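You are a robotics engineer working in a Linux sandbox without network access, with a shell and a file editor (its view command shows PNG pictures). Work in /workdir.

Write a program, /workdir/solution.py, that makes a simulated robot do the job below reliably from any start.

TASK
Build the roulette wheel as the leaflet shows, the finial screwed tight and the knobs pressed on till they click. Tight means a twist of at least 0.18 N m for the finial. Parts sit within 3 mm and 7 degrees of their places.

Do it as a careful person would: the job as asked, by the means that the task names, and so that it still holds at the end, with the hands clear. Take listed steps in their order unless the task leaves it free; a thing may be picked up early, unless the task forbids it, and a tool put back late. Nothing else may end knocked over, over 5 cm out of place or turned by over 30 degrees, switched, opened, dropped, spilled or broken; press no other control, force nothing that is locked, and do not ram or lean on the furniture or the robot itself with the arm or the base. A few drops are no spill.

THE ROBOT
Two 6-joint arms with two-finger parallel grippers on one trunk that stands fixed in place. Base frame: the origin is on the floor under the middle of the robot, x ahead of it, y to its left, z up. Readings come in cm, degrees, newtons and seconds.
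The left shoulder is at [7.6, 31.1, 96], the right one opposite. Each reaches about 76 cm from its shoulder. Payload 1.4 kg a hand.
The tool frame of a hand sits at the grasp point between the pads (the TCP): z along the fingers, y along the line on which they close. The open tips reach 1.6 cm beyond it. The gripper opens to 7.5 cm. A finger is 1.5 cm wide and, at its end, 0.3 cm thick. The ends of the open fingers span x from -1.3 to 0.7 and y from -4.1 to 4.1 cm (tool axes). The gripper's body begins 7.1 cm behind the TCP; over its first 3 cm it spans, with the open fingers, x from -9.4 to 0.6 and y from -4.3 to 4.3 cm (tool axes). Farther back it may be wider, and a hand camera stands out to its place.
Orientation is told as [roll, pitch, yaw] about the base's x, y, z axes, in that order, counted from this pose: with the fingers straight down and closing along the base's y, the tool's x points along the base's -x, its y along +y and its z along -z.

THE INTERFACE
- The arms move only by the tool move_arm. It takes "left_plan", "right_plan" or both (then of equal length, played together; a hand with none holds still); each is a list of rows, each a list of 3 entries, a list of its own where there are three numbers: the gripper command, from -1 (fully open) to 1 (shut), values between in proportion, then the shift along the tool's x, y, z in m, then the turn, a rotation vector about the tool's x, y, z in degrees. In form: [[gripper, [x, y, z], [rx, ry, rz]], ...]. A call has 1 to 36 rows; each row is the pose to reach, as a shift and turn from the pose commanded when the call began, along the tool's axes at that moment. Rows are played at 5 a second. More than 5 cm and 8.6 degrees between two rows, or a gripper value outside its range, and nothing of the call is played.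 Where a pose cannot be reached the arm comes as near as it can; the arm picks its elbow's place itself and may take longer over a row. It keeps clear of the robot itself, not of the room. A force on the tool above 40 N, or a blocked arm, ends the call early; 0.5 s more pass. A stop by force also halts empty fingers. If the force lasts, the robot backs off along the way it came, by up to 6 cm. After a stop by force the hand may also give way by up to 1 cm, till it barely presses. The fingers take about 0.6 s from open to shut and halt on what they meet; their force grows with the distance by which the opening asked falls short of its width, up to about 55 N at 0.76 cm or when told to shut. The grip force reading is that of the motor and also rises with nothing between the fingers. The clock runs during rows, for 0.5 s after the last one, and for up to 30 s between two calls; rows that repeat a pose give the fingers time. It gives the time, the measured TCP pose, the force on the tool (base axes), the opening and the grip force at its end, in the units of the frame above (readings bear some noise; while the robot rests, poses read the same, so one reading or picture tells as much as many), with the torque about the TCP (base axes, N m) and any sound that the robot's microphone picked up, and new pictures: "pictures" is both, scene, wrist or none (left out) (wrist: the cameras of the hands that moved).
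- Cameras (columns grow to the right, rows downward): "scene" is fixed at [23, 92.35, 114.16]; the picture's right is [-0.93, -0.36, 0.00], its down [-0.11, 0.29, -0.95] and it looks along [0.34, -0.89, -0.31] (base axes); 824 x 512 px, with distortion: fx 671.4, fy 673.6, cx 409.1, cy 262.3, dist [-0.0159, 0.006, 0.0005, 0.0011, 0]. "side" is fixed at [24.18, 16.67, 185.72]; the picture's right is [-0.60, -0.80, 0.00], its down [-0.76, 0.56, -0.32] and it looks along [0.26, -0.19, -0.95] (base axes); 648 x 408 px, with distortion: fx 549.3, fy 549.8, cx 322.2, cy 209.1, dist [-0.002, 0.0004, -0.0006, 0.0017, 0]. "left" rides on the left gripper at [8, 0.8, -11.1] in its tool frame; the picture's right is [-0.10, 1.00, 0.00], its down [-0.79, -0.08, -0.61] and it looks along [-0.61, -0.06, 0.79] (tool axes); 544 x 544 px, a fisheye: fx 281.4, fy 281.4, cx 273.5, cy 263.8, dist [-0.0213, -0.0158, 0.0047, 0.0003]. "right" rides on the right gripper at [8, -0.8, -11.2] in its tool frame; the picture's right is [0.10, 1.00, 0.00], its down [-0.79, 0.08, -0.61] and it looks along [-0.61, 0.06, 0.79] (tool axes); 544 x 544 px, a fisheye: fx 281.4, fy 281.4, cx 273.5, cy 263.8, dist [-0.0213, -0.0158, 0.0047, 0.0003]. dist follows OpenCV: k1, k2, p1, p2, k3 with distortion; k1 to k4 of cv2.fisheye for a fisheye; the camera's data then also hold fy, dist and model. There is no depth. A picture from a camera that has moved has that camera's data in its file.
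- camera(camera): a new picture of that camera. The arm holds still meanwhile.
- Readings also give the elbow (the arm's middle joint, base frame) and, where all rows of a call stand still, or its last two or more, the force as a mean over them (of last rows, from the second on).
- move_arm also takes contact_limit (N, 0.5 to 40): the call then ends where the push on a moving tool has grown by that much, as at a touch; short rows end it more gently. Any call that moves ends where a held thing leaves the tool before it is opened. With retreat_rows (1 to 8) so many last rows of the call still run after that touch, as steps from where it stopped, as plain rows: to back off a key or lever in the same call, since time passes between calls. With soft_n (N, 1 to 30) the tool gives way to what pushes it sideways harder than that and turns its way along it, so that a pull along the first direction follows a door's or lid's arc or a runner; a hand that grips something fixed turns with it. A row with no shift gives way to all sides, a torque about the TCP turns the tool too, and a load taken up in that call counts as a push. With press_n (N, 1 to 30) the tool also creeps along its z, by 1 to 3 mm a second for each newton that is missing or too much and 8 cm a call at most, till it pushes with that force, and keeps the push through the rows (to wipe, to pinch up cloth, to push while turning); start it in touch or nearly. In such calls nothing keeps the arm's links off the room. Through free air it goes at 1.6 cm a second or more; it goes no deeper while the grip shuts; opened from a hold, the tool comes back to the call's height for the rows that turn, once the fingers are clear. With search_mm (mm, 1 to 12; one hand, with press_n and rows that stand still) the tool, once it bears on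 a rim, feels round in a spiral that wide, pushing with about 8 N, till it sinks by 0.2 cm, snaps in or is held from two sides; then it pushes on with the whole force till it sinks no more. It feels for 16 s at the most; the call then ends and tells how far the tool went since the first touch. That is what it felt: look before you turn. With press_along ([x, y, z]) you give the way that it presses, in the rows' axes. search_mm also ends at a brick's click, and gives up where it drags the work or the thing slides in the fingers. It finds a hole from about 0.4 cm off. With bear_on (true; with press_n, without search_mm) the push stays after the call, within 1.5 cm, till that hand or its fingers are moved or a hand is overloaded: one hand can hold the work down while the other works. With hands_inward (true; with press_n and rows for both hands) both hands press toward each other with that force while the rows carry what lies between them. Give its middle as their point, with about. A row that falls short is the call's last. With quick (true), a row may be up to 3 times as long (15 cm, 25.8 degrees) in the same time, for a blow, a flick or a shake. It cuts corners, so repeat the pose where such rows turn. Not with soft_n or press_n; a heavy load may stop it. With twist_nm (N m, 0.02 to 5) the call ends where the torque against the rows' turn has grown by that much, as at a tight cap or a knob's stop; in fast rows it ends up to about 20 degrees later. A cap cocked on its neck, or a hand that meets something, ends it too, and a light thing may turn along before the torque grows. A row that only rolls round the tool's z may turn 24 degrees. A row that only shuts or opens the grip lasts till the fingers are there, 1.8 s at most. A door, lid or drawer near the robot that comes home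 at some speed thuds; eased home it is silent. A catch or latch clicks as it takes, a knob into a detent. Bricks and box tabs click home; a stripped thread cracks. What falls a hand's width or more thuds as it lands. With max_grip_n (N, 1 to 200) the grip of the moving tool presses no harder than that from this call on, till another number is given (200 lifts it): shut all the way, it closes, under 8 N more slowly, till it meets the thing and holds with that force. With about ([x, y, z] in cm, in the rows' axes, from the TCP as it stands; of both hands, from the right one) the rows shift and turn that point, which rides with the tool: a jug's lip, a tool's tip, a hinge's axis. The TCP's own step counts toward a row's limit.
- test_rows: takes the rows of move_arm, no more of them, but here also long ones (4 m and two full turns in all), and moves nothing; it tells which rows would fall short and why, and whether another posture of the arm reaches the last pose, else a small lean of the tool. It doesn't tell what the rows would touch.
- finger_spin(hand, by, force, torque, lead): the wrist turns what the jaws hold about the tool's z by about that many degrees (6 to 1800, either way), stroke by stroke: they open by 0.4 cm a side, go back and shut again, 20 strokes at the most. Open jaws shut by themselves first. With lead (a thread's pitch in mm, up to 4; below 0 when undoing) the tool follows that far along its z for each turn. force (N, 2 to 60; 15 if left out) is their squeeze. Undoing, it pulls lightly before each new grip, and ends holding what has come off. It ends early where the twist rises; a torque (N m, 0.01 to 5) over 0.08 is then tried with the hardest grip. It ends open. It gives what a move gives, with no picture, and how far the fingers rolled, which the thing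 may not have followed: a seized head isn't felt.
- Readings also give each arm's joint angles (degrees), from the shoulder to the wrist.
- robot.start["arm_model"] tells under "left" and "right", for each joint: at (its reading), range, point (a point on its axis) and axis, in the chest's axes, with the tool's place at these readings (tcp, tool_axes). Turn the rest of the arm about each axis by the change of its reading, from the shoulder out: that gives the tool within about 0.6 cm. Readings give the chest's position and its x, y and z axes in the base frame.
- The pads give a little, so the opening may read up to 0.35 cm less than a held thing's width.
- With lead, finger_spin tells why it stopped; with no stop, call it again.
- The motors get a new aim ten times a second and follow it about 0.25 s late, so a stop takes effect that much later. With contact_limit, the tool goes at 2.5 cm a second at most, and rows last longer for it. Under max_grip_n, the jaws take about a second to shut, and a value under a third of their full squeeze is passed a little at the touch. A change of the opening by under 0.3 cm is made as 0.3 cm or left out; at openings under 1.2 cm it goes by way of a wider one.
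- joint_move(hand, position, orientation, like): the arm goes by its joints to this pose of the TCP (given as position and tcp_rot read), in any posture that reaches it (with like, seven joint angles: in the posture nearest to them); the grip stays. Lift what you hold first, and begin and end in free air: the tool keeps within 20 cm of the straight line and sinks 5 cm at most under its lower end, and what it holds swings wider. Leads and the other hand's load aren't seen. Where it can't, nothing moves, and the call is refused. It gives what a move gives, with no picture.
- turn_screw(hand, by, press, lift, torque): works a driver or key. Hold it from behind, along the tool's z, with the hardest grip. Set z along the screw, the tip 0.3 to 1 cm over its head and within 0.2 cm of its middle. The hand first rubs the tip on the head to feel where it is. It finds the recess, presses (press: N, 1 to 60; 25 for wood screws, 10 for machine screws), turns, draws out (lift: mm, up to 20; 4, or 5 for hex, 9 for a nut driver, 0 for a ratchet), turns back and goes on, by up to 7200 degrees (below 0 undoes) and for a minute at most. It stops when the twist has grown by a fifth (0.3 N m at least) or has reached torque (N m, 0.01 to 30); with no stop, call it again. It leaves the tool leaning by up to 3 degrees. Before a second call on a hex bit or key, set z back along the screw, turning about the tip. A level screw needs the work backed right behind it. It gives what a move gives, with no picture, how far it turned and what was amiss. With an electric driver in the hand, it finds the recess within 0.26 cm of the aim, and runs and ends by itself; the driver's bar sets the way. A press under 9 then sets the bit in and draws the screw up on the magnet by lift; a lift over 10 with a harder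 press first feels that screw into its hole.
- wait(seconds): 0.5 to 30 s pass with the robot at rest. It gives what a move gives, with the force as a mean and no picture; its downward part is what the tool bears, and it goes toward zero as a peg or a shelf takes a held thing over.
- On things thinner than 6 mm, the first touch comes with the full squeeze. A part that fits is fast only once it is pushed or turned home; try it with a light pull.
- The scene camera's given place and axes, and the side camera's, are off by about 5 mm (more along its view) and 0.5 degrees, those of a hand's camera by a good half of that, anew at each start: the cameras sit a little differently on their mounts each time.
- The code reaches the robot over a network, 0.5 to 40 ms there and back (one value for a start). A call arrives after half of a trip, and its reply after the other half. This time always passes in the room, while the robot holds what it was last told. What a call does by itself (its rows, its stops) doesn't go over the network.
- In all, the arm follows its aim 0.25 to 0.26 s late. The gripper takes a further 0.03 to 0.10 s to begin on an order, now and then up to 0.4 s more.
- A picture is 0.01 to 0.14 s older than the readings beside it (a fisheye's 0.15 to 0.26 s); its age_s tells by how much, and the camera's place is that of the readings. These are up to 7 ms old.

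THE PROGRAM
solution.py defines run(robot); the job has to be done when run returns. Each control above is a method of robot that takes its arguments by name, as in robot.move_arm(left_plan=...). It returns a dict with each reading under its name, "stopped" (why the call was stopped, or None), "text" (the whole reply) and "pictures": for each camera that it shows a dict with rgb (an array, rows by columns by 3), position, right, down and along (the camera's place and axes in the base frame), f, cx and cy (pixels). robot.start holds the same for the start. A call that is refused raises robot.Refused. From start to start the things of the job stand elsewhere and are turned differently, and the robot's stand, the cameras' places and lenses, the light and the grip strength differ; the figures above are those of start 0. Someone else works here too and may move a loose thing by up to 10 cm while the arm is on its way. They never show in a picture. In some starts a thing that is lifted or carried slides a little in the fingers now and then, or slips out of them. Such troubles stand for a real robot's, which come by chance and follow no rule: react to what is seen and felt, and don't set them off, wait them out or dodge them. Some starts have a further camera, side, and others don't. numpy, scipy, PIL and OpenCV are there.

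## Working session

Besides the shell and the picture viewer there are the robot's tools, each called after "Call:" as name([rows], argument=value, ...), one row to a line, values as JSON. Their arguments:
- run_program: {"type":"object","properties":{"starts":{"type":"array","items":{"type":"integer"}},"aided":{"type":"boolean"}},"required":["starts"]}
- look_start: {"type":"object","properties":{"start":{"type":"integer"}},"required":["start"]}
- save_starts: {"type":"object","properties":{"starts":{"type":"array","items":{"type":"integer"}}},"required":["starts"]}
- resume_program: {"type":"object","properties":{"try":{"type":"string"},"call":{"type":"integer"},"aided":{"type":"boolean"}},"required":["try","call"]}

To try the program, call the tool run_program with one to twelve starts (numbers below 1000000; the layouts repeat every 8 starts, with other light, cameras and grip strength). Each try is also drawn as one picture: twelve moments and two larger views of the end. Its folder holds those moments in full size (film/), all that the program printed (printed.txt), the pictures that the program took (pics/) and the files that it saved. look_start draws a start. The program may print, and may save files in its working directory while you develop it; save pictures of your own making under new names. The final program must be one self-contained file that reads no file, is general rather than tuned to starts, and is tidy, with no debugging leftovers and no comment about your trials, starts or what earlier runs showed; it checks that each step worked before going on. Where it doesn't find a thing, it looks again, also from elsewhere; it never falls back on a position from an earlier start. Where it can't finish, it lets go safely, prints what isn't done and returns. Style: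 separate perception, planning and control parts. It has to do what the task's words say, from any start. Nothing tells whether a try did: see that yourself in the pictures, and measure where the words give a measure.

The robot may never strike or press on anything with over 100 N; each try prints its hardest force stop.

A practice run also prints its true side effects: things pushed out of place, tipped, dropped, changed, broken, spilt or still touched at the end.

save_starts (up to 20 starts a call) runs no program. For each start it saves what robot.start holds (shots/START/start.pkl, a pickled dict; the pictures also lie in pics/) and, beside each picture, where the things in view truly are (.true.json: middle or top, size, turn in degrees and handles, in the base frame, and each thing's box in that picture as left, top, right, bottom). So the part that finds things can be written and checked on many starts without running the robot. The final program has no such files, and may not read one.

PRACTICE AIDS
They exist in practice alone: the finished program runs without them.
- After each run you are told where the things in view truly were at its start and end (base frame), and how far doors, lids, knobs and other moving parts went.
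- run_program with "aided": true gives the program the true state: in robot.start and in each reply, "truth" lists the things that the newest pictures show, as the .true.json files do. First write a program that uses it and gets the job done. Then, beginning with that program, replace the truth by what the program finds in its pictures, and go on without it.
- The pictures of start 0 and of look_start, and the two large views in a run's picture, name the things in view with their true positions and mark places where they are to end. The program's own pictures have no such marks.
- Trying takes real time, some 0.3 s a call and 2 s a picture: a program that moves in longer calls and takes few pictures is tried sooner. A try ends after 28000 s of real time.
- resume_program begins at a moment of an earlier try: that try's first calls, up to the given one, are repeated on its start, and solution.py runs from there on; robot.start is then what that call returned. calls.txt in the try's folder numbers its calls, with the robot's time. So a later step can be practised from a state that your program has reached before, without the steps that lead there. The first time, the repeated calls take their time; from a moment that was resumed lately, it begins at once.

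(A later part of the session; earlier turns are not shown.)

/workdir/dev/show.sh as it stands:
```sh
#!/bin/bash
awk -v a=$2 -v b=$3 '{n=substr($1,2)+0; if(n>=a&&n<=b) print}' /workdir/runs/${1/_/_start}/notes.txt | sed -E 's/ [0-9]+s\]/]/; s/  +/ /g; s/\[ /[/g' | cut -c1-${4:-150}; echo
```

```bash
cd /workdir; for s in 272 277 278; do echo == $s; grep -h "PLAN\|shift\|set down\|TROUBLE" runs/064_start$s/notes.txt | grep -v "stroke" | cut -c1-130 | awk -v s=$s '{ if (s==272 || $0 !~ /deflector/) print }'; done; dev/show.sh 064_272 236 275 170
```

```text
== 272
[71 142s] PLAN deflector right 2.8 lean 30 yaws 90 -2 [ 48.46 -20.33] [59.38 -8.06 77.27]
[99 174s] PLAN deflector right 2.3 lean 25 yaws 89 88 [ 53.25 -20.32] [48.74  3.24 77.15]
[125 202s] PLAN deflector right 1.4 lean 15 yaws -270 43 [ 48.14 -24.86] [51.93 -4.23 77.36]
[153 234s] shift right 210.00 1 [-9. -4.  0.  0.  0. 60.]
[165 249s] PLAN deflector right 0.9 lean 15 yaws -270 54 [ 53.01 -24.87] [42.6   4.77 77.27]
[187 274s] PLAN deflector right 0.7 lean 10 yaws -89 9 [ 48.11 -34.11] [40.64 -3.14 77.25]
[209 301s] shift right 210.00 1 [-1.  0.  0.  0.  0. 60.]
[221 316s] PLAN deflector right 2.2 lean 25 yaws -88 20 [ 52.91 -34.02] [47.07  7.81 77.27]
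[243 340s] PLAN deflector right 1.1 lean 10 yaws -269 -25 [ 48.01 -29.61] [40.85  2.53 77.31]
[246 342s] TROUBLE the deflector is not where it was approach:2673 <take:2688 <attempt:3067 <fetch:3061 <advance:3044
[257 362s] PLAN deflector right 1.1 lean 10 yaws 89 -25 [ 52.7  -29.68] [40.85  2.53 77.31]
[260 367s] TROUBLE the deflector is not where it was approach:2673 <take:2688 <attempt:3067 <fetch:3061 <advance:3044
[271 387s] PLAN deflector right 0.9 lean 23 yaws -1 -0 [ 47.67 -29.51] [ 47.73 -29.59  75.  ]
[295 413s] PLAN deflector right 1.2 lean 10 yaws -91 -25 [ 47.53 -29.45] [40.85  2.53 77.31]
[317 441s] PLAN deflector right 0.9 lean 24 yaws -1 -0 [ 52.75 -29.48] [ 47.36 -29.48  74.98]
[339 465s] shift right 210.00 1 [ 0.  0.  0.  0.  0. 60.]
[351 480s] shift right 217.50 1 [ 0.  0.  0.  0.  0. 45.]
[363 496s] PLAN deflector right 1.2 lean 10 yaws -92 -27 [ 47.1  -29.43] [42.22  1.02 77.27]
[385 523s] shift right 240.00 1 [-2.  9.  0.  0.  0.  0.]
[398 538s] shift left 127.50 -1 [-2.  4.  0.  0.  0.  0.]
[410 552s] PLAN bearing left 0.3 lean 15 yaws -3 -30 [49.54 27.39] [50.74  3.95 75.27]
[438 586s] PLAN rotor right 3.0 lean 35 yaws 6 37 [ 66.49 -23.86] [50.44  3.8  76.16]
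[442 590s] TROUBLE the rotor is not where it was look:2655 <approach:2676 <take:2688 <attempt:3067 <fetch:3061
[476 621s] PLAN rotor right 3.8 lean 40 yaws 1 37 [ 68.74 -28.44] [50.37  3.99 76.27]
[501 651s] PLAN turret left 0.6 lean 15 yaws -4 -30 [42.95 27.41] [50.74  3.86 80.87]
[528 681s] PLAN cross left 2.2 lean 30 yaws -2 -30 [65.21 25.83] [50.61  3.83 84.16]
[551 708s] PLAN finial left 0.7 lean 20 yaws 4 -30 [47.18 33.09] [50.56  3.8  86.  ]
[740 1021s] PLAN knob left 1.8 lean 10 yaws 10 -34 [48.51 37.49] [46.17  3.18 84.61]
[784 1094s] PLAN knob left 1.6 lean 10 yaws 6 -31 [55.67 34.9 ] [46.28  5.44 84.64]
[830 1173s] PLAN knob left 2.7 lean 15 yaws 14 -0 [57.52 42.71] [46.51  6.17 84.63]
[874 1253s] PLAN knob left 7.0 lean 45 yaws 7 2 [70.15 37.66] [52.   32.   74.27]
[889 1273s] set down knob [ 0.09  0.07 -0.61] 0.33
[892 1276s] PLAN knob left 1.5 lean 10 yaws 3 -30 [52.09 32.07] [46.64  6.18 84.62]
== 277
[228 322s] shift right 285.00 1 [  0.   0.   0.   0.   0. -60.]
[262 366s] PLAN bearing right 0.3 lean 5 yaws 69 -3 [24.08 -5.46] [ 32.18 -31.27  75.62]
[287 398s] PLAN rotor right 0.0 lean 10 yaws -37 -3 [ 43.05 -58.03] [ 32.22 -31.51  76.7 ]
[309 422s] PLAN turret right 0.0 lean 10 yaws 38 -3 [ 28.9  -11.85] [ 32.19 -31.44  81.16]
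[321 434s] TROUBLE the turret slipped out of the fingers play:2396 <follow:2402 <travel:2459 <go:2464 <seat:2752
[353 479s] PLAN turret left 11.4 lean 7 yaws -74 0 [29.99 -1.78] [39.03 20.   76.39]
[369 499s] set down turret [ 0.26 -0.07 -0.37] 97.70
[372 501s] PLAN turret left 5.7 lean -22 yaws 0 -30 [39.29 19.93] [47.11 28.51 75.28]
[387 517s] set down turret [ 0.01  0.17 -0.67] 19.99
[390 519s] PLAN turret left 2.5 lean 10 yaws -2 -50 [47.12 28.68] [36.   -6.   74.73]
[406 538s] set down turret [ 0.06 -0.07 -0.47] 0.10
[409 539s] PLAN turret right 0.0 lean 10 yaws 39 12 [36.06 -6.07] [ 32.19 -31.44  81.16]
[437 581s] PLAN cross right 0.1 lean 10 yaws -5 -3 [45.23 -5.95] [ 32.07 -31.48  84.46]
[460 606s] PLAN finial right 4.7 lean -25 yaws 24 12 [ 19.4  -11.78] [ 32.17 -31.52  86.46]
[648 909s] PLAN knob right 0.0 lean 10 yaws 48 7 [30.38 -2.69] [ 30.56 -27.06  85.14]
[651 912s] TROUBLE the knob is not where it was look:2655 <approach:2676 <take:2688 <attempt:3067 <fetch:3061
[688 961s] PLAN knob right 0.0 lean 10 yaws 75 7 [24.47  1.43] [ 30.5  -27.18  85.13]
[716 1008s] PLAN knob right 0.7 lean 15 yaws 45 -12 [44.12  7.48] [ 33.58 -35.79  85.07]
[746 1062s] PLAN knob right 8.6 lean -20 yaws 7 -38 [16.53 -5.2 ] [ 27.81 -33.15  85.13]
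[781 1124s] PLAN knob right 5.6 lean 50 yaws 37 90 [30.99  1.12] [36.   -1.71 74.98]
[796 1146s] set down knob [0.12 0.13 0.04] 20.24
[799 1149s] PLAN knob right 0.0 lean 10 yaws 43 0 [36.12 -1.58] [ 36.26 -29.85  85.24]
== 278
[186 287s] shift right 225.00 1 [-5. -9.  0.  0.  0. 60.]
[267 392s] PLAN bearing left 3.7 lean -10 yaws -49 -147 [21.6  11.98] [43.14 -3.44 75.37]
[291 421s] PLAN rotor right 5.8 lean 50 yaws 14 35 [ 70.67 -13.64] [43.47 -3.75 76.56]
[295 426s] TROUBLE the rotor is not where it was look:2655 <approach:2676 <take:2688 <attempt:3067 <fetch:3061
[330 465s] PLAN rotor right 5.2 lean 45 yaws 9 35 [ 70.92 -19.42] [43.38 -3.57 76.43]
[357 500s] PLAN turret right 0.0 lean 10 yaws 66 35 [26.1  15.06] [43.26 -3.57 80.79]
[383 535s] PLAN cross left 0.5 lean 15 yaws -42 -42 [33.72 28.76] [43.25 -3.63 84.19]
[409 569s] PLAN finial right 6.4 lean -10 yaws 22 -55 [19.76  3.16] [43.27 -3.77 86.22]
[603 893s] PLAN knob right 1.6 lean 15 yaws 70 -21 [24.02 18.72] [38.9  -3.31 84.76]
[631 946s] PLAN knob left 4.9 lean -15 yaws 31 42 [21.12 34.38] [26.    8.   74.43]
[647 969s] set down knob [-0.01 -0.25 -0.09] 0.78
[650 975s] PLAN knob right 0.4 lean 5 yaws 62 31 [25.99  7.75] [42.9  -8.16 84.75]
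[698 1058s] PLAN knob left 7.5 lean -30 yaws -15 42 [18.91 17.13] [26.    8.   74.43]
[714 1082s] set down knob [-0.   -0.09 -0.22] 0.38
[717 1087s] PLAN knob right 1.2 lean 5 yaws 62 30 [26.    7.91] [45.85 -7.35 84.68]
[776 1197s] PLAN knob left 8.3 lean -15 yaws 7 42 [17.27 21.24] [26.    8.   74.43]
[783 1210s] TROUBLE the knob is not where it was look:2655 <approach:2667 <take:2688 <attempt:3067 <fetch:3061
[810 1249s] PLAN knob left 7.7 lean -38 yaws -8 57 [17.42 20.93] [26.    8.   74.43]
[826 1272s] set down knob [-0.07 -0.2  -0.24] 1.08
[829 1275s] PLAN knob right 0.3 lean 5 yaws 62 35 [25.93  7.8 ] [39.45 -6.26 84.81]
[236] held 0.91 0.81 [0.05 -0.02 0.04 0.91 -0.08 0.62]
[236] see bowl 0.84 0.60 [0.04 0. -0.03 -0.01 0.02 0.07]
[238] enter deflector 0.48 [-0.02 0.07] 3
[239] entered deflector 0.06 [-0.04 0.04] 3
[243] see bowl 0.81 0.59 [0.03 -0.03 -0.02 0.12 0.02 -0.07]
[243] confirm deflector 0.90 1.00 [0.02 0.05 0.06 -0.35 0.31 0.9 ]
[243] PLAN deflector right 1.1 lean 10 yaws -269 -25 [48.01 -29.61] [40.85 2.53 77.31]
[246] see tray 0.99 0.93 [-0.27 -0.06 -0.17 -0.54 -0.13 -1.17]
[246] see deflector 0.64 1.00 [-0.54 0.02 0.05 0.05 -0.24 -0.68]
[246] TROUBLE the deflector is not where it was approach:2673 <take:2688 <attempt:3067 <fetch:3061 <advance:3044
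[257] home deflector 0.92 [-0.16 0.14 0.03 0.79 -18.2 -0.02]
[257] stray deflector [47.7 -29.62 74.98] 3 0.92 [47.67 -29.51 75.05] 22.67 [0.92 0.92 0.92 0.92 0.51 0.57 0.55 0.57 0.69 0.58 0.6 0.54 0.47 0.49 0.52 0.54 0.92 0.67 0.66
[257] PLAN deflector right 1.1 lean 10 yaws 89 -25 [52.7 -29.68] [40.85 2.53 77.31]
[260] see tray 0.99 0.79 [0.03 0.04 0.01 -0.55 0.05 0.16]
[260] see deflector 0.68 1.00 [-0.55 0.05 0.05 0. -0.23 -1.19]
[260] TROUBLE the deflector is not where it was approach:2673 <take:2688 <attempt:3067 <fetch:3061 <advance:3044
[271] home deflector 0.92 [-0.03 0.17 0.02 -0.12 -21.2 -0.18]
[271] stray deflector [52.73 -29.63 75. ] 3 0.91 [52.75 -29.48 75.04] 23.47 [0.58 0.58 0.53 0.54 0.6 0.62 0.55 0.58 0.75 0.53 0.49 0.51 0.54 0.59 0.52 0.53 0.91 0.91 0.65
[271] PLAN deflector right 0.9 lean 23 yaws -1 -0 [47.67 -29.51] [47.73 -29.59 75. ]
[274] see deflector 0.80 0.95 [0.25 0.06 -0.05 2.69 -4.41 3.84]
```

```bash
cd /workdir; cat src/60_arm.py src/55_views.py; sed -n 1,120p src/53_wheel.py
```

```text
# ======================================================================================
# Control
# ======================================================================================

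SHAKE = np.array([0.6, 1.7, -1.5, 0.9, 0.6, 0.5]) * DEG
SCATTER = np.array([0.25, 0.25, 0.6, 1 * DEG, 1 * DEG, 1 * DEG])
SHORTFALL = re.compile(r"out of reach.*?row (\d+).*?short by ([\d.]+) cm and ([\d.]+) degrees")


def reading_of(reply, side):
    turn = Rotation.from_euler("xyz", reply[side + "_tcp_rot"], degrees=True).as_matrix()
    return frame(reply[side + "_position"], turn @ HAND_DOWN)


def camera_of(picture):
    left, _, right = np.linalg.svd(np.array([picture["right"], picture["down"], picture["along"]], float).T)
    return frame(picture["position"], left @ right)


def quiver(aims, first, last):
    """Adds to rows of joint angles a to-and-fro whose strength runs from first to last."""
    strengths = np.linspace(first, last, len(aims))
    return [aim + SHAKE * strength * (-1) ** k for k, (aim, strength) in enumerate(zip(aims, strengths))]


def off_plate(reading):
    """An aim, moved ahead or up just so far that the robot does not hold the hand back from its plate."""
    moves = (shifted(reading, step * way) for step in np.arange(0, 3, 0.1) for way in (AHEAD, UP))
    return next((moved for moved in moves if plate_gap(moved) > 0.3), reading)


class Link:
    """The robot, its newest readings, and the sounds that it has picked up."""

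    def __init__(self, robot):
        self.robot, self.reply, self.sounds = robot, robot.start, ""

    def move(self, side, rows):
        try:
            self.reply = self.robot.move_arm(**{side + "_plan": rows})
        except self.robot.Refused as refusal:
            raise Trouble(f"the robot refused a move: {refusal}") from None
        self.sounds += f"{self.reply.get('heard') or ''}"
        return self.reply["stopped"] or ("out of reach" if "out of reach" in self.reply["text"] else None)

    def aim_after(self, side, poses):
        """The pose at which the robot is left aiming once it has played some poses, or has fallen short of one."""
        reading, short = reading_of(self.reply, side), SHORTFALL.search(self.reply["text"])
        if self.reply["stopped"] or not short:
            return reading if self.reply["stopped"] else poses[-1]
        pose, shortfalls = poses[int(short[1]) - 1], (float(short[2]), float(short[3]) * DEG)
        back = step_between(pose, reading).reshape(2, 3)
        return nudged(pose, (unit(back) * np.minimum(np.linalg.norm(back, axis=1), shortfalls)[:, None]).ravel())

    def picture(self, side):
        return self.robot.camera(camera=side)["pictures"][side]


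class Arm:
    """Moves one hand to true poses. Friction in the joints is shaken out by a fading quiver."""

    def __init__(self, link, side):
        self.link, self.side, self.other = link, side, None
        self.aim = reading_of(link.reply, side)
        base = np.array(link.reply["chest position"], float) + (6, 30 if side == "left" else -30, 0)
        picture = link.reply["pictures"][side]
        self.model = ArmModel(base, inverse(self.aim) @ camera_of(picture), picture)
        self.opening, self.grip, self.parked = OPEN, None, False
        self.lag = np.zeros(6)

    @property
    def joints(self):
        return joints_for(self.model.base, reading_of(self.link.reply, self.side), stretch=True)

    @property
    def aimed_joints(self):
        return joints_for(self.model.base, self.aim, stretch=True)

    @property
    def hand(self):
        return self.model.hand(self.joints)

    @property
    def gap(self):
        return self.link.reply[self.side + "_finger_gap"]

    @property
    def twist(self):
        """The torque that resists a clockwise turn about the vertical."""
        return self.link.reply[self.side + "_ft_torque"][2]

    def aim_for(self, pose, force=0 * UP, point=None):
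        """The joint angles to aim at for the hand to be at a pose, bearing its load and pushing on a point."""
        joints = self.model.joints(nudged(pose, self.lag))
        joints = self.model.joints(pose) if joints is None else joints
        if joints is None:
            raise Trouble("a place is out of reach")
        push = self.model.strain(joints, force, pose[:3, 3] if point is None else point) if force.any() else 0
        return joints + self.burden(joints) + push

    def burden(self, joints):
        """The give of the joints under what the hand holds."""
        if not self.grip:
            return 0
        return self.model.strain(joints, self.grip.kind.weight * UP, (self.model.hand(joints) @ self.grip.pose)[:3, 3])

    def play(self, aims):
        """Plays rows of joint angles."""
        poses, self.parked = [self.aim], False
        for joints in aims:
            poses += line_between(poses[-1], off_plate(tool_pose(self.model.base, joints)), 4.9, 8.4 * DEG)
        for first in range(1, len(poses), 36):
            batch = poses[first:first + 36]
            steps = [inverse(self.aim) @ pose for pose in batch]
            stop = self.link.move(self.side, [[1 - 2 * self.opening / OPEN, (step[:3, 3] / 100).tolist(),
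                                               (rotation_vector(step[:3, :3]) / DEG).tolist()] for step in steps])
            self.aim = self.link.aim_after(self.side, batch)
            if self.link.reply["stopped"]:
                self.other.aim = reading_of(self.link.reply, self.other.side)
            if self.grip and (self.gap < 0.25 or "left the tool" in (stop or "")):
                part, self.grip = Thing(self.grip.kind, self.hand @ self.grip.pose), None
                raise Missing(part, "slipped out of the fingers")
            if stop:
                raise Trouble(f"the {self.side} arm was stopped: {stop}")

    def follow(self, path, speed):
        """Runs along a dense path at so many cm a row, starting and ending gently."""
        self.play(self.paced(path, speed) + [self.aim_for(path[-1])])

    def paced(self, path, speed):
        aims = np.array([self.aimed_joints] + [self.aim_for(pose) for pose in path])
        steps = [step_between(a, b) for a, b in zip([self.hand] + path, path)]
        rows = np.cumsum([0] + [max(length(step[:3]) / speed, length(step[3:]) / (7.5 * DEG), 1e-6) for step in steps])
        count = math.ceil(rows[-1]) + 1
        paces = np.minimum(1, 0.5 * np.minimum(np.arange(1, count + 1), np.arange(count, 0, -1)))
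        times = np.cumsum(paces) / paces.sum() * rows[-1]
        return list(np.array([np.interp(times, rows, column) for column in aims.T]).T)

    def settle(self, pose, level=0.15, height=0.15):
        """Brings the hand, in free air, to a nearby pose within some limits, and learns how it trails its aim."""
        for _ in range(6):
            self.play(self.paced(line_between(self.hand, pose), 1.5) + quiver([self.aim_for(pose)] * 10, 1.0, 0.0))
            miss = step_between(self.hand, pose)
            note("settle", self.side, self.grip and self.grip.kind.name, self.joints[2] / DEG, miss[:3], self.lag[:3], quiet=True)
            self.lag = np.clip(self.lag + miss - 0.7 * np.clip(miss, -SCATTER, SCATTER), -3 * SCATTER, 3 * SCATTER)
            if length(miss[:2]) < level and abs(miss[2]) < height:
                break

    def feel(self, path, push, point):
        """Goes along a path with a quiver, pushing down on a point with a force that grows to push."""
        forces = np.minimum(np.arange(1, len(path) + 1) / 4, 1) * push
        aims = [self.aim_for(pose, -force * UP, point) for pose, force in zip(path, forces)]
        self.play(quiver(aims, 0.8, 0.6) + quiver(aims[-1:] * 5, 0.5, 0.0))

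    def press(self, pose, force, point):
        """Stays at a pose while pushing on a point with a force."""
        aim = self.aim_for(pose, force, point)
        self.play(list(np.linspace(self.aimed_joints, aim, 4))[1:] + quiver([aim] * 4, 0.4, 0.0))

    def relax(self):
        """Stops pushing on anything."""
        self.play(list(np.linspace(self.aimed_joints, self.joints + self.burden(self.joints), 4))[1:])

        self.opening = opening
        self.play([self.aimed_joints] * 2)

    def shoot(self):
        load = (self.grip.kind.shape, self.grip.pose) if self.grip else None
        return Shot(self.model, self.link.picture(self.side), self.joints, self.gap, load)
# ---- where to look from ----------------------------------------------------------------

def polar_pose(base, swing, reach, height, yaw=0.0, lean=0.0):
    """A hand pose by its bearing and distance from an arm's base; yaw counts from that bearing."""
    return frame(base + reach * direction(swing) + height * UP, hand_axes(swing + yaw, lean))


def parking_pose(base, lean):
    return polar_pose(base, np.sign(base[1]) * 40 * DEG, 27 + max(0, 30 * lean), 3, 0, lean)


def survey_poses(base, attempt):
    """High poses from which one hand's camera sees its half of the table; other ones at each attempt."""
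    inward, aside = -np.sign(base[1]) * DEG, (0, 12, -12)[attempt % 3]
    return [polar_pose(base, inward * (swing + aside), reach, height, inward * (yaw - 2 * aside), lean * DEG)
            for swing, reach, height, yaw, lean in
            ((-40, 32, 2, 0, 3), (-5, 42, 4, 0, 15), (0, 25, 0, 0, 0), (38, 42, 2, -10, 12), (48, 32, 0, -45, 0))]


def calibration_poses(space, bowl, count):
    """Postures, as unlike each other as can be, from which the camera sees much of the bowl."""
    base, random = space.model.base, np.random.default_rng(0)
    ring = carry(bowl, [slot[:3, 3] for slot in SLOTS])
    farthest = min(length((bowl[:3, 3] - base)[:2]) + 6, 60)
    view, found = View(space.model.lens, None), []
    for _ in range(1500):
        swing, reach, height, yaw, lean = random.uniform((-0.8, 20, 16, -1.2, -0.2), (0.8, farthest, 25, 1.2, 0.8))
        pose = polar_pose(base, heading(bowl[:3, 3] - base) + swing, reach, bowl[2, 3] - base[2] + height, yaw, lean)
        view.pose, view.blockers = pose @ space.model.mount, [(fingers(OPEN), pose, 0), PLATE_IN_SIGHT]
        distance = length(view.eye - bowl[:3, 3])
        if distance < 46 and view.eye[2] - bowl[2, 3] > 0.55 * distance and view.shows(ring).sum() >= 6:
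            if space.room(pose, OPEN, reserve=8 * DEG) > 2.5:
                found.append((distance, pose))
    found = [pose for _, pose in sorted(found, key=lambda item: item[0])[:max(20, len(found) // 2)]]
    joints = np.array([space.model.joints(pose) for pose in found]).reshape(-1, 6) * (1, 1.5, 1.5, 1, 1.3, 0.6)
    chosen = [0] if found else []
    while 0 < len(chosen) < min(count, len(found)):
        chosen.append(np.linalg.norm(joints[:, None] - joints[chosen], axis=2).min(axis=1).argmax())
    return sorted((found[k] for k in chosen), key=hand_yaw)


def overhead_poses(space, centre):
    """Poses from which the camera looks down, as steeply as can be, on a point and on six more round it."""
    model, view, found = space.model, View(space.model.lens, None), []
    for target in [centre] + [centre + 10 * direction(k * 60 * DEG) for k in range(6)]:
        swing, far = heading(target - model.base), length((target - model.base)[:2])
        choices = itertools.product(range(-6, 25, 3), (10, 14), (0, -50, 50), (0, 15, 30))
        poses = [polar_pose(model.base, swing, far - short, space.table + height - model.base[2], yaw * DEG, lean * DEG)
                 for short, height, yaw, lean in choices]
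        for pose in sorted(poses, key=lambda pose: length((model.eye(pose) - target) * (1, 1, 0.3)) + abs(pose[0, 1])):
            view.pose, view.blockers = pose @ model.mount, [(fingers(OPEN), pose, 1.0)]
            if view.shows(target[None])[0] and space.room(pose, OPEN, reserve=4 * DEG) > 1.5:
                found += [pose] * all(apart(pose, other) > 3 for other in found)
                break
    return found


def close_poses(space, thing, count, suits=lambda view: True):
    """Poses from which the camera gets a view that suits of a thing, from nearby and from unlike directions."""
    random, view, found = np.random.default_rng(0), View(space.model.lens, None), []
    corners = carry(thing.pose, thing.kind.shape.corners)
    for _ in range(1500):
        yaw = heading(thing.point - space.model.base) + random.uniform(-1.9, 1.9)
        place = thing.point + random.uniform((-7, -7, 3), (7, 7, 8)) + thing.kind.height * UP
        pose = frame(place, hand_axes(yaw, random.uniform(-0.4, 0.9)))
        view.pose, view.blockers = pose @ space.model.mount, [(fingers(OPEN), pose, 0.5), PLATE_IN_SIGHT]
        if len(found) < 60 and space.joints(pose, 4 * DEG) is not None and view.shows(corners).mean() > 0.95:
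            if suits(view) and space.room(pose, OPEN) > 1.2 and not behind_plate(view.eye, thing.point - AHEAD):
                found.append((view.eye - thing.point, pose))
    found = sorted(found, key=lambda item: length(item[0]))[:30]
    sights, chosen = unit(np.array([sight for sight, _ in found]).reshape(-1, 3)), [0] if found else []
    while 0 < len(chosen) < min(count, len(found)):
        chosen.append(np.linalg.norm(sights[:, None] - sights[chosen], axis=2).min(axis=1).argmax())
    return [found[k][1] for k in chosen]
# ---- moving the bowl -------------------------------------------------------------------

RIM_OPENING, WORKING_REACH, HELPING_REACH, CLEAR_OF_PLATE = 4.5, 52.5, 69.0, 25.5


def rim_pose(bowl, bearing, way):
    """The hand astride the bowl's rim at a bearing, facing one way or the other along it."""
    axes = rotation(19 * DEG * np.cross(UP, direction(bearing))) @ hand_axes(bearing + way * 90 * DEG)
    return frame(bowl[:3, 3] + 14.1 * direction(bearing) + 4.4 * UP - axes @ (0, 0, FINGER_TIP), axes)


@dataclass
class Shift:
    """An arm takes the rim at a bearing and brings the bowl to a goal."""
    arm: "Arm"
    bearing: float
    way: int
    goal: np.ndarray


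def slots_awkwardness(arm, seats):
    """For a pose of the bowl: how many of some slots would be too far or too near for an arm, and by how much."""
    def awkwardness(bowl):
        total = 0.0
        for seat in seats:
            pose = bowl @ seat.place
            wrists = [pose[:3, 3] - hand_axes(yaw_of(pose) + turn, 22 * DEG) @ HAND_OFFSET for turn in (0, math.pi)]
            out = min(length((wrist - arm.model.base)[:2]) for wrist in wrists)
            excess = max(0, out - 47, CLEAR_OF_PLATE - pose[0, 3])
            total += min(excess, 1) + 0.1 * excess
        return total
    return awkwardness


def middle_awkwardness(worker):
    """For a pose of the bowl: how much too far its middle would be for a working arm and for its helper."""
    def awkwardness(bowl):
        near, far = (length((bowl[:3, 3] - arm.model.base)[:2]) for arm in (worker, worker.other))
        return max(0, near - WORKING_REACH + 3) + 0.7 * max(0, far - HELPING_REACH + 6)
    return awkwardness


def crowding(part, worker):
    """For a pose of the bowl: how much too near it would be to a part, or too far for the arms."""
    return lambda bowl: max(0, 25 - apart(part.pose, bowl)) + 0.5 * middle_awkwardness(worker)(bowl)


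def middle_is_handy(world, arms):
    near, far = sorted(length((world.bowl.point - arm.model.base)[:2]) for arm in arms)
    return near < WORKING_REACH and far < HELPING_REACH


def bowl_places(world):
    """Where the bowl can be slid to in a straight line, staying on the table and clear of all else."""
    steps = np.array([(x, y, 0.0) for x in range(-12, 13) for y in range(-12, 13) if x * x + y * y < 150])
    ways = world.bowl.point + steps[:, None] * np.array([0, 0.35, 0.7, 1])[:, None]
    others = [thing for thing in world.things if thing.root is not world.bowl]
    rooms = [thing.kind.shape.distance(localise(thing.pose, ways + 0.5 * UP)) - 15.2 - (3 if thing.kind.width else 2)
             for thing in others] + [ways[..., 0] - 32.5]
    clear = np.all([room >= np.minimum(0, room[:, :1] - 0.1) for room in rooms], axis=(0, 2))
    ring = ring_edge(14.0, 0, 4)[:, :3]
    return ways[clear & (world.table.carries(ways[:, -1:] + ring).all(axis=1) | ~steps.any(axis=1)), -1]


def plan_shift(world, arms, awkwardness, turns):
    """One stroke on the rim that makes the bowl's pose as little awkward as can be; None if none helps."""
    start = world.bowl.pose
    goals = [(awkwardness(goal) + 0.08 * apart(goal, start) + 0.1 * abs(turn), goal)
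             for place in bowl_places(world) for turn in turns for goal in [upright(place, yaw_of(start) + turn)]
             if turn or apart(goal, start) > 1.9]
    goals = sorted((item for item in goals if item[0] < awkwardness(start) - 0.3), key=lambda item: item[0])
    holds = []
    for arm in arms:
        before, during = (Space(world, arm, world.bowl, without) for without in ([world.bowl], world.wheel))
        for bearing, way in itertools.product(np.arange(0, 360, 7.5) * DEG, (-1, 1)):
            pose = rim_pose(start, bearing, way)
            if min(before.room(raised(pose, rise), RIM_OPENING, reserve=4 * DEG) for rise in (0, 3)) > 0.15:
                holds.append((during, bearing, way, inverse(start) @ pose))
    for _, goal in goals[:600]:
        found = []
        for space, bearing, way, hold in holds:
            if joints_for(space.model.base, goal @ hold) is not None:
                path = [pose @ hold for pose in line_between(start, goal, 4, 20 * DEG)][::-1] + [raised(goal @ hold, 3)]
                if all(space.room(pose, RIM_OPENING, reserve=4 * DEG) > 0.8 for pose in path):
                    joints = np.array([space.joints(pose) for pose in (path[0], start @ hold)])
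                    play = np.minimum(joints - JOINT_LOW, JOINT_HIGH - joints).min()
                    found.append((play, Shift(space.arm, bearing, way, goal)))
        if found:
            return max(found, key=lambda item: item[0])[1]
    return None


# ---- turning the finial ----------------------------------------------------------------

BRAKE_RADIUS = 7.3


@dataclass
class Stroke:
    """A clockwise turn of a hand round the finial, from the yaw first down to last."""
    arm: "Arm"
    lean: float
    first: float
    last: float

    @property
    def span(self):
        return self.first - self.last


def free_yaws(world, arm, finial, lean):
    """The longest run of yaws, from high to low, at which an arm can hold the finial."""
    space, runs = Space(world, arm, finial, without=[finial]), [[]]
    for yaw in heading(finial.point - arm.model.base) + np.arange(100, -101, -10) * DEG:
        pose = grasp_pose(A_FINIAL, finial.pose, yaw, lean)
        can_rise = space.joints(raised(pose, 2.5), 2 * DEG) is not None
        if can_rise and space.room(pose, A_FINIAL.opening, reserve=4 * DEG) > 0.1:
            runs[-1].append(yaw)
        else:
            runs.append([])
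```

```bash
cd /workdir; cat src/30_vision.py src/35_calibration.py
```

```text
# ======================================================================================
# Perception
# ======================================================================================

NEAR_EDGE = 16.0


@dataclass
class Cloth:
    """The table top as one camera sees it."""
    hue: np.ndarray
    height: float


class View:
    """A picture of a hand's fisheye camera; pose is where that camera is believed to be."""

    ORIENTATIONS = 8

    def __init__(self, picture, pose):
        self.rgb, self.pose = picture["rgb"], pose
        self.focal = np.array([picture["f"], picture.get("fy", picture["f"])])
        self.centre = np.array([picture["cx"], picture["cy"]])
        self.lens = np.array(picture["dist"], float)
        self.hand, self.blockers, self.cloth = None, [], None

    @property
    def eye(self):
        return self.pose[:3, 3]

    def _bend(self, angle):
        square = np.minimum(angle * angle, 2.5)
        return 1 + square * (self.lens[0] + square * (self.lens[1] + square * (self.lens[2] + square * self.lens[3])))

    def project(self, points):
        local = localise(self.pose, points)
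        across = np.hypot(local[..., 0], local[..., 1]) + 1e-12
        angle = np.arctan2(across, local[..., 2])
        return local[..., :2] * (angle * self._bend(angle) / across)[..., None] * self.focal + self.centre

    def rays(self, pixels):
        offset = (np.asarray(pixels, float) - self.centre) / self.focal
        bent = np.linalg.norm(offset, axis=-1) + 1e-12
        angle = bent
        for _ in range(6):
            angle = bent / self._bend(angle)
        local = np.concatenate([offset * (np.sin(angle) / bent)[..., None], np.cos(angle)[..., None]], axis=-1)
        return local @ self.pose[:3, :3].T

    def on_level(self, pixels, height):
        rays = self.rays(pixels)
        return self.eye + rays * ((height - self.eye[2]) / np.minimum(rays[..., 2], -0.02))[..., None]

    def shows(self, points, blockers=()):
        """Which points lie in the picture, above the hand's body and behind no blocker."""
        pixels = self.project(points)
        offset = pixels - self.centre
        seen = (np.linalg.norm(offset, axis=1) < 1.02 * self.focal[0]) & (offset[:, 1] < 0.3 * self.focal[1])
        seen &= (pixels > 4).all(axis=1) & (pixels[:, 0] < self.rgb.shape[1] - 5)
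        for shape, pose, margin in itertools.chain(self.blockers, blockers):
            if seen.any():
                seen[seen] = ~shape.cuts(localise(pose, points[seen]), localise(pose, self.eye), margin)
        return seen

    @cached_property
    def tones(self):
        """Lightness, redness and yellowness, each relative to the brightness round about."""
        smooth = cv2.GaussianBlur(self.rgb.astype(np.float32), (0, 0), 0.6)
        mix = np.float32([[1 / 3, 1 / 3, 1 / 3], [1.5, -1.5, 0], [0.75, 0.75, -1.5]])
        return cv2.transform(smooth, mix), cv2.GaussianBlur(smooth.mean(axis=2), (0, 0), 3) + 12

    def structure(self, blur):
        """The squared slopes of the tones at each pixel: their sum, and two numbers that tell their direction."""
        tones, level = self.tones
        across, down = (cv2.Sobel(tones, cv2.CV_32F, *order, scale=1 / 8) / level[..., None]
                        for order in ((1, 0), (0, 1)))
        parts = across ** 2 + down ** 2, across ** 2 - down ** 2, 2 * across * down
        return cv2.GaussianBlur(np.dstack([part.sum(axis=2) for part in parts]), (0, 0), blur)

    @cached_property
    def edge_maps(self):
        """For each orientation, from 0 to 255, how surely an edge with that normal passes by each pixel."""
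        _, uneven, skew = cv2.split(self.structure(0.7))
        size = np.hypot(uneven, skew) + 1e-9
        strength = size / (size + 0.05 ** 2)
        strength *= np.sqrt(size / cv2.dilate(size, np.ones((5, 5), np.uint8)))
        angles = np.arange(self.ORIENTATIONS) * 2 * math.pi / self.ORIENTATIONS
        agreements = (np.maximum((uneven * math.cos(a) + skew * math.sin(a)) / size, 0) for a in angles)
        return np.array([np.uint8(255 * strength * agreement ** 3) for agreement in agreements])

    def hues(self):
        """Red and blue relative to green, and green itself, all as logarithms."""
        logs = np.log(cv2.GaussianBlur(self.rgb.astype(np.float32), (0, 0), 0.9) + 8)
        return cv2.transform(logs, np.float32([[1, -1, 0], [0, -1, 1], [0, 1, 0]]))

    @cached_property
    def oddness(self):
        """From 0 to 1, how unlike the table top round about each pixel is."""
        hues = self.hues()
        coarse = cv2.resize(hues, None, fx=0.25, fy=0.25, interpolation=cv2.INTER_AREA)
        pixels = 4 * np.dstack(np.meshgrid(*map(np.arange, coarse.shape[1::-1]))) + 1.5
        ground = self.on_level(pixels, self.cloth.height)
        plain = (ground[..., 0] > NEAR_EDGE) & (np.linalg.norm(ground - self.eye, axis=2) < 70)
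        plain[plain] = self.shows(ground[plain])
        usual = np.float32([*self.cloth.hue, 0])
        for _ in range(4):
            like = plain * np.exp(-np.square(coarse[..., :2] - usual[:2]).sum(axis=2) / 0.012) + 1e-12
            usual = (like[..., None] * coarse).sum(axis=(0, 1)) / like.sum()
            usual[:2] = np.clip(usual[:2], self.cloth.hue - 0.08, self.cloth.hue + 0.08)
        like = plain * np.exp(-np.square(coarse[..., :2] - usual[:2]).sum(axis=2) / 0.025)
        local = cv2.GaussianBlur(like[..., None] * coarse, (0, 0), 5) + 0.02 * usual
        local /= cv2.GaussianBlur(like, (0, 0), 5)[..., None] + 0.02
        local[..., :2] = np.clip(local[..., :2], usual[:2] - 0.07, usual[:2] + 0.07)
        change = hues - cv2.resize(local, hues.shape[1::-1])
        far = np.square(change[..., :2] / 0.13).sum(axis=2) + np.square(np.maximum(change[..., 2], 0) / 0.35)
        return np.float32(far ** 2 / (1 + far ** 2))

    def crossings(self, pixels, normals, steps, reach):
        """The offsets and strengths of the four strongest edges along each normal."""
        pace = 0.5 if reach < 6 else 1.0
        offsets = np.arange(-reach - 1, reach + 1.01, pace)
        line = pixels[:, None] + normals[:, None] * offsets[:, None]
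        sideways = 1.2 * normals[:, None, ::-1] * (-1, 1)
        tones, level = self.tones
        profile = sum(sample(tones, line + k * sideways) for k in (-1, 0, 1)) / 3
        slope = (profile[:, 2:] - profile[:, :-2]) / (2 * pace)
        strength = np.linalg.norm(slope, axis=2) * ((slope * steps[:, None]).sum(axis=2) >= 0)
        before, peak, after = strength[:, :-2], strength[:, 1:-1], strength[:, 2:]
        places = offsets[2:-2] + pace * 0.5 * (before - after) / np.minimum(before - 2 * peak + after, -1e-9)
        peak = peak * ((peak > before) & (peak >= after)) / sample(level, line[:, 2:-2])
        best = np.argsort(-peak, axis=1)[:, :4]
        return np.take_along_axis(places, best, 1), np.take_along_axis(peak, best, 1)


def sample(image, pixels, blend=cv2.INTER_CUBIC):
    pixels = pixels.astype(np.float32)
    return cv2.remap(image, pixels[..., 0], pixels[..., 1], blend, borderMode=cv2.BORDER_REPLICATE)


class Outline:
    """The edges of a shape at a pose as they would show in a view."""

    def __init__(self, view, shape, pose, blockers=()):
        spacing = 3.0 * length(view.eye - pose[:3, 3]) / view.focal[0]
        rows = shape.edges(localise(pose, view.eye), spacing)
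        points = carry(pose, rows[:, :3])
        seen = view.shows(points, blockers)
        self.share = seen.mean()
        self.view, self.pose, self.rows, self.points = view, pose, rows[seen], points[seen]
        self.pixels = view.project(self.points)
        tangents = unit(view.project(self.points + 0.01 * self.rows[:, 3:6] @ pose[:3, :3].T) - self.pixels)
        self.normals = tangents[:, ::-1] * (-1, 1)

    def __len__(self):
        return len(self.points)

    def slopes(self):
        """How each pixel moves with a nudge of the pose: an array of points x 2 x 6."""
        by_shift = np.stack([self.view.project(self.points + 1e-3 * axis) - self.pixels for axis in np.eye(3)], 2) * 1e3
        lever = (self.points - self.pose[:3, 3])[:, None]
        return np.concatenate([by_shift, np.cross(lever, by_shift)], axis=2)

    def best_shift(self, reach):
        """The shift in the picture at which the outline lies best on edges, and how well."""
        maps, count = self.view.edge_maps, View.ORIENTATIONS
        kinds = np.round(np.arctan2(self.normals[:, 1], self.normals[:, 0]) / math.pi * count).astype(int) % count
        total = np.zeros((2 * reach + 1,) * 2, np.float32)
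        for kind, (u, v) in zip(kinds, np.round(self.pixels).astype(int) - reach):
            patch = maps[kind, max(v, 0):v + len(total), max(u, 0):u + len(total)]
            top, left = max(-v, 0), max(-u, 0)
            total[top:top + patch.shape[0], left:left + patch.shape[1]] += patch
        total = cv2.GaussianBlur(total, (0, 0), 0.8) / (255 * len(self))
        offsets = np.arange(-reach, reach + 1)
        total *= 1 - 0.1 * (offsets ** 2 + offsets[:, None] ** 2) / reach ** 2
        v, u = np.unravel_index(total.argmax(), total.shape)
        return np.array([u - reach, v - reach], float), float(total[v, u])


@dataclass
class Match:
    """A shape fitted to a picture. score is the share of its visible edges that were found."""
    pose: np.ndarray
    score: float = 0.0
    share: float = 0.0
    information: np.ndarray = field(default_factory=lambda: np.zeros((6, 6)))
    outline: Outline = None
    weights: np.ndarray = None
    errors: np.ndarray = None


def search(view, shape, pose, doubt, blockers=(), yaws=(0.0,)):
    """Slides and turns the outline over the picture, as far as the doubt allows."""
    best = Match(pose)
    for yaw in yaws:
        outline = Outline(view, shape, nudged(pose, [0, 0, 0, 0, 0, yaw]), blockers)
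        if len(outline) < 8:
            continue
        slope = outline.slopes().mean(axis=0)[:, :3]
        blur = slope @ doubt[:3, :3] @ slope.T
        shift, score = outline.best_shift(int(np.clip(2.5 * math.sqrt(np.linalg.eigvalsh(blur)[1]), 3, 70)))
        if score > best.score:
            best = Match(shifted(outline.pose, doubt[:3, :3] @ slope.T @ np.linalg.solve(blur, shift)), score)
    return best


def refine(view, shape, pose, doubt, blockers=(), expected=None, reaches=(5, 3, 2)):
    """Draws the outline onto the nearest edges; the doubt is about the expected pose."""
    expected = pose if expected is None else expected
    prior = np.linalg.inv(doubt)
    for reach in reaches:
        outline = Outline(view, shape, pose, blockers)
        if len(outline) < 8:
            return Match(pose)
        slopes = np.einsum("nk,nkj->nj", outline.normals, outline.slopes())
        offsets, strengths = view.crossings(outline.pixels, outline.normals, outline.rows[:, 6:], reach)
        trust = strengths ** 2.5 / (strengths ** 2 + 0.05 ** 2) / np.sqrt(strengths.max(axis=1, keepdims=True) + 1e-9)
        pull, step = prior @ step_between(pose, expected), np.zeros(6)
        for width in np.geomspace(0.5 * reach, max(0.6, 0.2 * reach), 8):
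            errors = offsets - (slopes @ step)[:, None]
            weights = trust * np.exp(-0.5 * (errors / width) ** 2)
            weights /= weights.sum(axis=1, keepdims=True) + 0.15
            weighted = slopes.T * (0.6 / width ** 2)
            information = (weighted * weights.sum(axis=1)) @ slopes
            step = np.linalg.solve(information + prior, weighted @ (weights * offsets).sum(axis=1) + pull)
        pose = nudged(pose, step)
    found = weights.sum(axis=1)
    errors = (weights * offsets).sum(axis=1) / (found + 1e-9)
    return Match(pose, float(found.mean() / 0.87), outline.share, information, outline, found, errors)


def locate(view, shape, expected, doubt, blockers=(), yaws=(0.0,)):
    rough = search(view, shape, expected, doubt, blockers, yaws)
    return refine(view, shape, rough.pose, doubt, blockers, expected) if rough.score else rough
# ---- where the hands truly are -------------------------------------------------------

class ArmModel:
    """Turns an arm's readings into the true pose of its hand and camera, and back."""

    # Joint offsets, joint gains, sag of three joints, three link lengths, tool shift, base shift.
    DEVIATIONS = np.concatenate([[3 * DEG] * 6, [0.007] * 6, [0.6 * DEG] * 3, [0.008] * 3, [0.1] * 3, [0.2] * 3])

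    def __init__(self, base, mount, lens):
        self.base, self.mount, self.lens = base, mount, lens
        self.errors = np.zeros(len(self.DEVIATIONS))
        self.cloth = None

    def hand(self, joints, errors=None):
        offsets, gains, sag, stretch, tool, base = np.split(self.errors if errors is None else errors,
                                                            (6, 12, 15, 18, 21))
        true = joints + offsets + gains * joints
        true[1:4] += sag * (math.sin(joints[1]), math.cos(joints[1] + joints[2]), math.cos(joints[1:4].sum()))
        *points, axes = arm_points(self.base + base, true)
        return frame(points[-1] + stretch @ np.diff(points, axis=0) + axes @ (HAND_OFFSET + tool), axes)

    def eye(self, hand):
        return carry(hand, self.mount[:3, 3])

    def joints(self, pose):
        """The readings at which the hand is truly at a pose; None if it is out of reach."""
        wanted = joints = joints_for(self.base, pose)
        for _ in range(3):
            reached = None if joints is None else joints_for(self.base, self.hand(joints))
            if reached is None:
                return None
            joints = joints + wanted - reached
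        return joints

    def strain(self, joints, force, point):
        """The give of the joints when the hand pushes on a point with a force in N."""
        pose = self.hand(joints)
        slopes = np.array([step_between(pose, self.hand(joints + 1e-5 * axis)) for axis in np.eye(6)]) * 1e5
        return slopes @ np.r_[force, np.cross(point - pose[:3, 3], force)] / 100 / STIFFNESS

    def strength(self, pose, point):
        """How hard the hand can press down on a point before the robot takes the arm for blocked."""
        joints = self.joints(pose)
        aim = self.hand(joints + self.strain(joints, -10 * UP, point))
        return 10 * MOST_GIVE / length(aim[:3, 3] - pose[:3, 3])

    def sight_fingers(self, shots):
        """Finds the camera's true place on the hand from pictures of the fingers."""
        doubt = spread(0.35, 0.35, 0.25 * DEG, 0.25 * DEG)
        prior = np.linalg.inv(doubt)
        matches = [locate(View(shot.picture, self.mount), FingerLines(shot.gap), np.eye(4), doubt) for shot in shots]
        matches = [match for match in matches if match.score > 0.55]
        if not matches:
            raise Trouble("a hand camera does not show its fingers")
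        steps = np.array([step_between(np.eye(4), match.pose) for match in matches])
        usual = np.argsort(np.linalg.norm(steps - np.median(steps, axis=0), axis=1))[:max(1, len(steps) * 4 // 5)]
        total = prior + sum(matches[k].information for k in usual)
        step = np.linalg.solve(total, sum((matches[k].information + prior) @ steps[k] for k in usual))
        self.mount = inverse(nudged(np.eye(4), step)) @ self.mount


@dataclass
class Shot:
    """A picture with the readings beside it."""
    model: ArmModel
    picture: dict
    joints: np.ndarray
    gap: float
    load: tuple = None

    def view(self, past_load=True):
        """The picture at the camera's true pose; what the hand holds may count as hiding what is behind it."""
        hand = self.model.hand(self.joints)
        view = View(self.picture, hand @ self.model.mount)
        view.hand, view.blockers = hand, [(fingers(self.gap), hand, 0.08), PLATE_IN_SIGHT]
        if self.load and past_load:
            view.blockers.append((self.load[0], hand @ self.load[1], 0.08))
        view.cloth = self.model.cloth
        return view


class Sighting:
    """The bowl as one shot shows it, relative to the hand."""

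    NOISE = spread(0.06, 0.04, 0.12 * DEG, 0.16 * DEG)

    def __init__(self, shot, view, match):
        self.model, self.joints = shot.model, shot.joints
        self.hand_in_bowl = inverse(match.pose) @ view.hand
        to_hand = np.eye(6)
        to_hand[:3, 3:] = np.cross(np.eye(3), view.hand[:3, 3] - match.pose[:3, 3]).T
        own = np.linalg.inv(match.information / 5 + np.linalg.inv(spread(3, 3, 0.2, 0.2)))
        self.weight = np.linalg.inv(np.linalg.cholesky(to_hand @ own @ to_hand.T + self.NOISE))
        self.bowl = match.pose


@dataclass
class Calibration:
    errors: dict
    bowls: list
    misfits: list
    cost: float


def calibrate(sightings, stands):
    """Fits the arms' errors so that the bowl stands still and level.

    stands numbers, for each sighting, the place where the bowl then stood. Gives the errors
    of each arm, the bowl's pose at each stand, and how badly each sighting fits.
    """
    models = list(dict.fromkeys(sighting.model for sighting in sightings))
    size, deviations = len(ArmModel.DEVIATIONS), ArmModel.DEVIATIONS
    first = [sightings[stands.index(stand)].bowl for stand in range(max(stands) + 1)]
    values = np.concatenate([model.errors / deviations for model in models]
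                            + [[*bowl[:2, 3], yaw_of(bowl)] for bowl in first] + [[first[0][2, 3]]])
    free = size * len(models)
    prior = np.where(np.arange(len(values)) < free, 1.0, 1e-6)

    def misfit(sighting, own):
        hand = sighting.model.hand(sighting.joints, own[:size] * deviations)
        x, y, yaw, height = own[size:]
        seen = yaw_of(sighting.bowl)
        bowl = upright((x, y, height), seen + wrapped(yaw - seen, 90 * DEG))
        return sighting.weight @ step_between(hand, bowl @ sighting.hand_in_bowl)

    for attempt in range(4):
        normal, pull, misfits = np.diag(prior), -prior * values * (prior == 1), []
        for sighting, stand in zip(sightings, stands):
            used = np.r_[size * models.index(sighting.model) + np.arange(size), free + 3 * stand + np.arange(3), -1]
            errors = misfit(sighting, values[used])
            slopes = np.array([misfit(sighting, values[used] + 1e-4 * axis) - errors
                               for axis in np.eye(len(used))]) * 1e4
            weight = 1 / (1 + errors @ errors / 25) if attempt else 1
            normal[np.ix_(used, used)] += weight * slopes @ slopes.T
            pull[used] -= weight * slopes @ errors
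            misfits.append(length(errors))
        values = values + np.linalg.solve(normal, pull)
    bowls = [upright((x, y, values[-1]), yaw) for x, y, yaw in values[free:-1].reshape(-1, 3)]
    errors = {model: values[size * k:size * (k + 1)] * deviations for k, model in enumerate(models)}
    cost = values[:free] @ values[:free] + 25 * np.log1p(np.square(misfits) / 25).sum()
    return Calibration(errors, bowls, misfits, cost)


def calibrate_allowing_a_move(sightings):
    """As calibrate; if the sightings disagree, the bowl may have been moved between two of them."""
    count = len(sightings)
    still = calibrate(sightings, [0] * count)
    if max(still.misfits) < 6:
        return still
    moved = [calibrate(sightings, [0] * first + [1] * (count - first)) for first in range(1, count)]
    return min([still] + moved, key=lambda result: result.cost + 20 * len(result.bowls))


# ---- finding the bowl ----------------------------------------------------------------

def spot_bowl(view):
    """Seeks the bowl's light ring anywhere in a view, at any depth; gives its rough pose, or None."""
    half, pace = 150, 0.012
    steps = np.arange(-half, half + 1) * pace
    rays = np.dstack([*np.meshgrid(steps, steps), -np.ones((len(steps),) * 2)])
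    points = view.eye + 30 * rays
    seen = view.shows(points[::3, ::3].reshape(-1, 3)).reshape(points[::3, ::3].shape[:2]).astype(np.uint8)
    seen = cv2.erode(cv2.resize(seen, rays.shape[:2]), np.ones((5, 5), np.uint8))
    tones, level = (sample(image, view.project(points), cv2.INTER_LINEAR) for image in view.tones)
    warmth = cv2.GaussianBlur((tones[..., 0] + 0.7 * tones[..., 2]) / (level + 10), (0, 0), 1)
    slopes = [cv2.Sobel(warmth, cv2.CV_32F, *order, scale=1 / 8) for order in ((1, 0), (0, 1))]
    slopes = [part * seen / (np.hypot(*slopes) + 0.04) for part in slopes]
    best, pose = 0.0, None
    for depth in np.geomspace(17, 48, 28):
        inner, outer = 9.37 / (depth + 0.45) / pace, 12.66 / depth / pace
        x, y = np.meshgrid(*[np.arange(-int(outer) - 3, int(outer) + 4, dtype=np.float32)] * 2)
        radius = np.hypot(x, y) + 1e-6
        rings = np.exp(-(radius - inner) ** 2 / 3) / inner - np.exp(-(radius - outer) ** 2 / 3) / outer
        rings /= 38 * radius
        score = sum(cv2.filter2D(part, -1, (rings * axis).astype(np.float32), borderType=cv2.BORDER_CONSTANT)
                    for part, axis in zip(slopes, (x, y)))
        at = np.unravel_index(score.argmax(), score.shape)
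        if score[at] > best:
            best, pose = score[at], upright(view.eye + depth * rays[at] - 4.03 * UP)
    return pose


def fit_bowl(view, filled, expected, doubt, blockers=(), yaw_known=True):
    """Fits the bowl by its rings first and then by its slots, of which some may be filled."""
    slots, whole = bowl_shapes(filled)
    rough = search(view, BOWL, expected, doubt, blockers)
    pose = refine(view, BOWL, rough.pose, doubt, blockers, expected, (10, 5, 3)).pose
    turns = np.arange(-6, 7, 1.5) if yaw_known else np.arange(-45, 45, 1.5)
    outlines = [Outline(view, slots, pose @ upright((0, 0, 0), turn * DEG), blockers) for turn in turns]
    pose = max(outlines, key=lambda outline: outline.best_shift(2)[1] if len(outline) else 0).pose
    return refine(view, whole, pose, doubt, blockers, reaches=(4, 2.5, 2))


def sight_bowl(shot, expected=None, filled=()):
    """The bowl in a shot, near where it is expected or else anywhere; None if it does not show well."""
    view, doubt = shot.view(), spread(1.5, 1.5, 4 * DEG, 0.5)
    yaw = 0.0 if expected is None else yaw_of(expected)
    for pose in [expected, None][expected is None:]:
        pose = spot_bowl(view) if pose is None else pose
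        if pose is not None:
            match = fit_bowl(view, filled, upright(pose[:3, 3], yaw), doubt, yaw_known=False)
            near = length(view.eye - match.pose[:3, 3]) < 60
            if match.score > 0.75 and match.share > 0.3 and near and tilt_of(match.pose) < 11 * DEG:
                return Sighting(shot, view, match)
    return None
```

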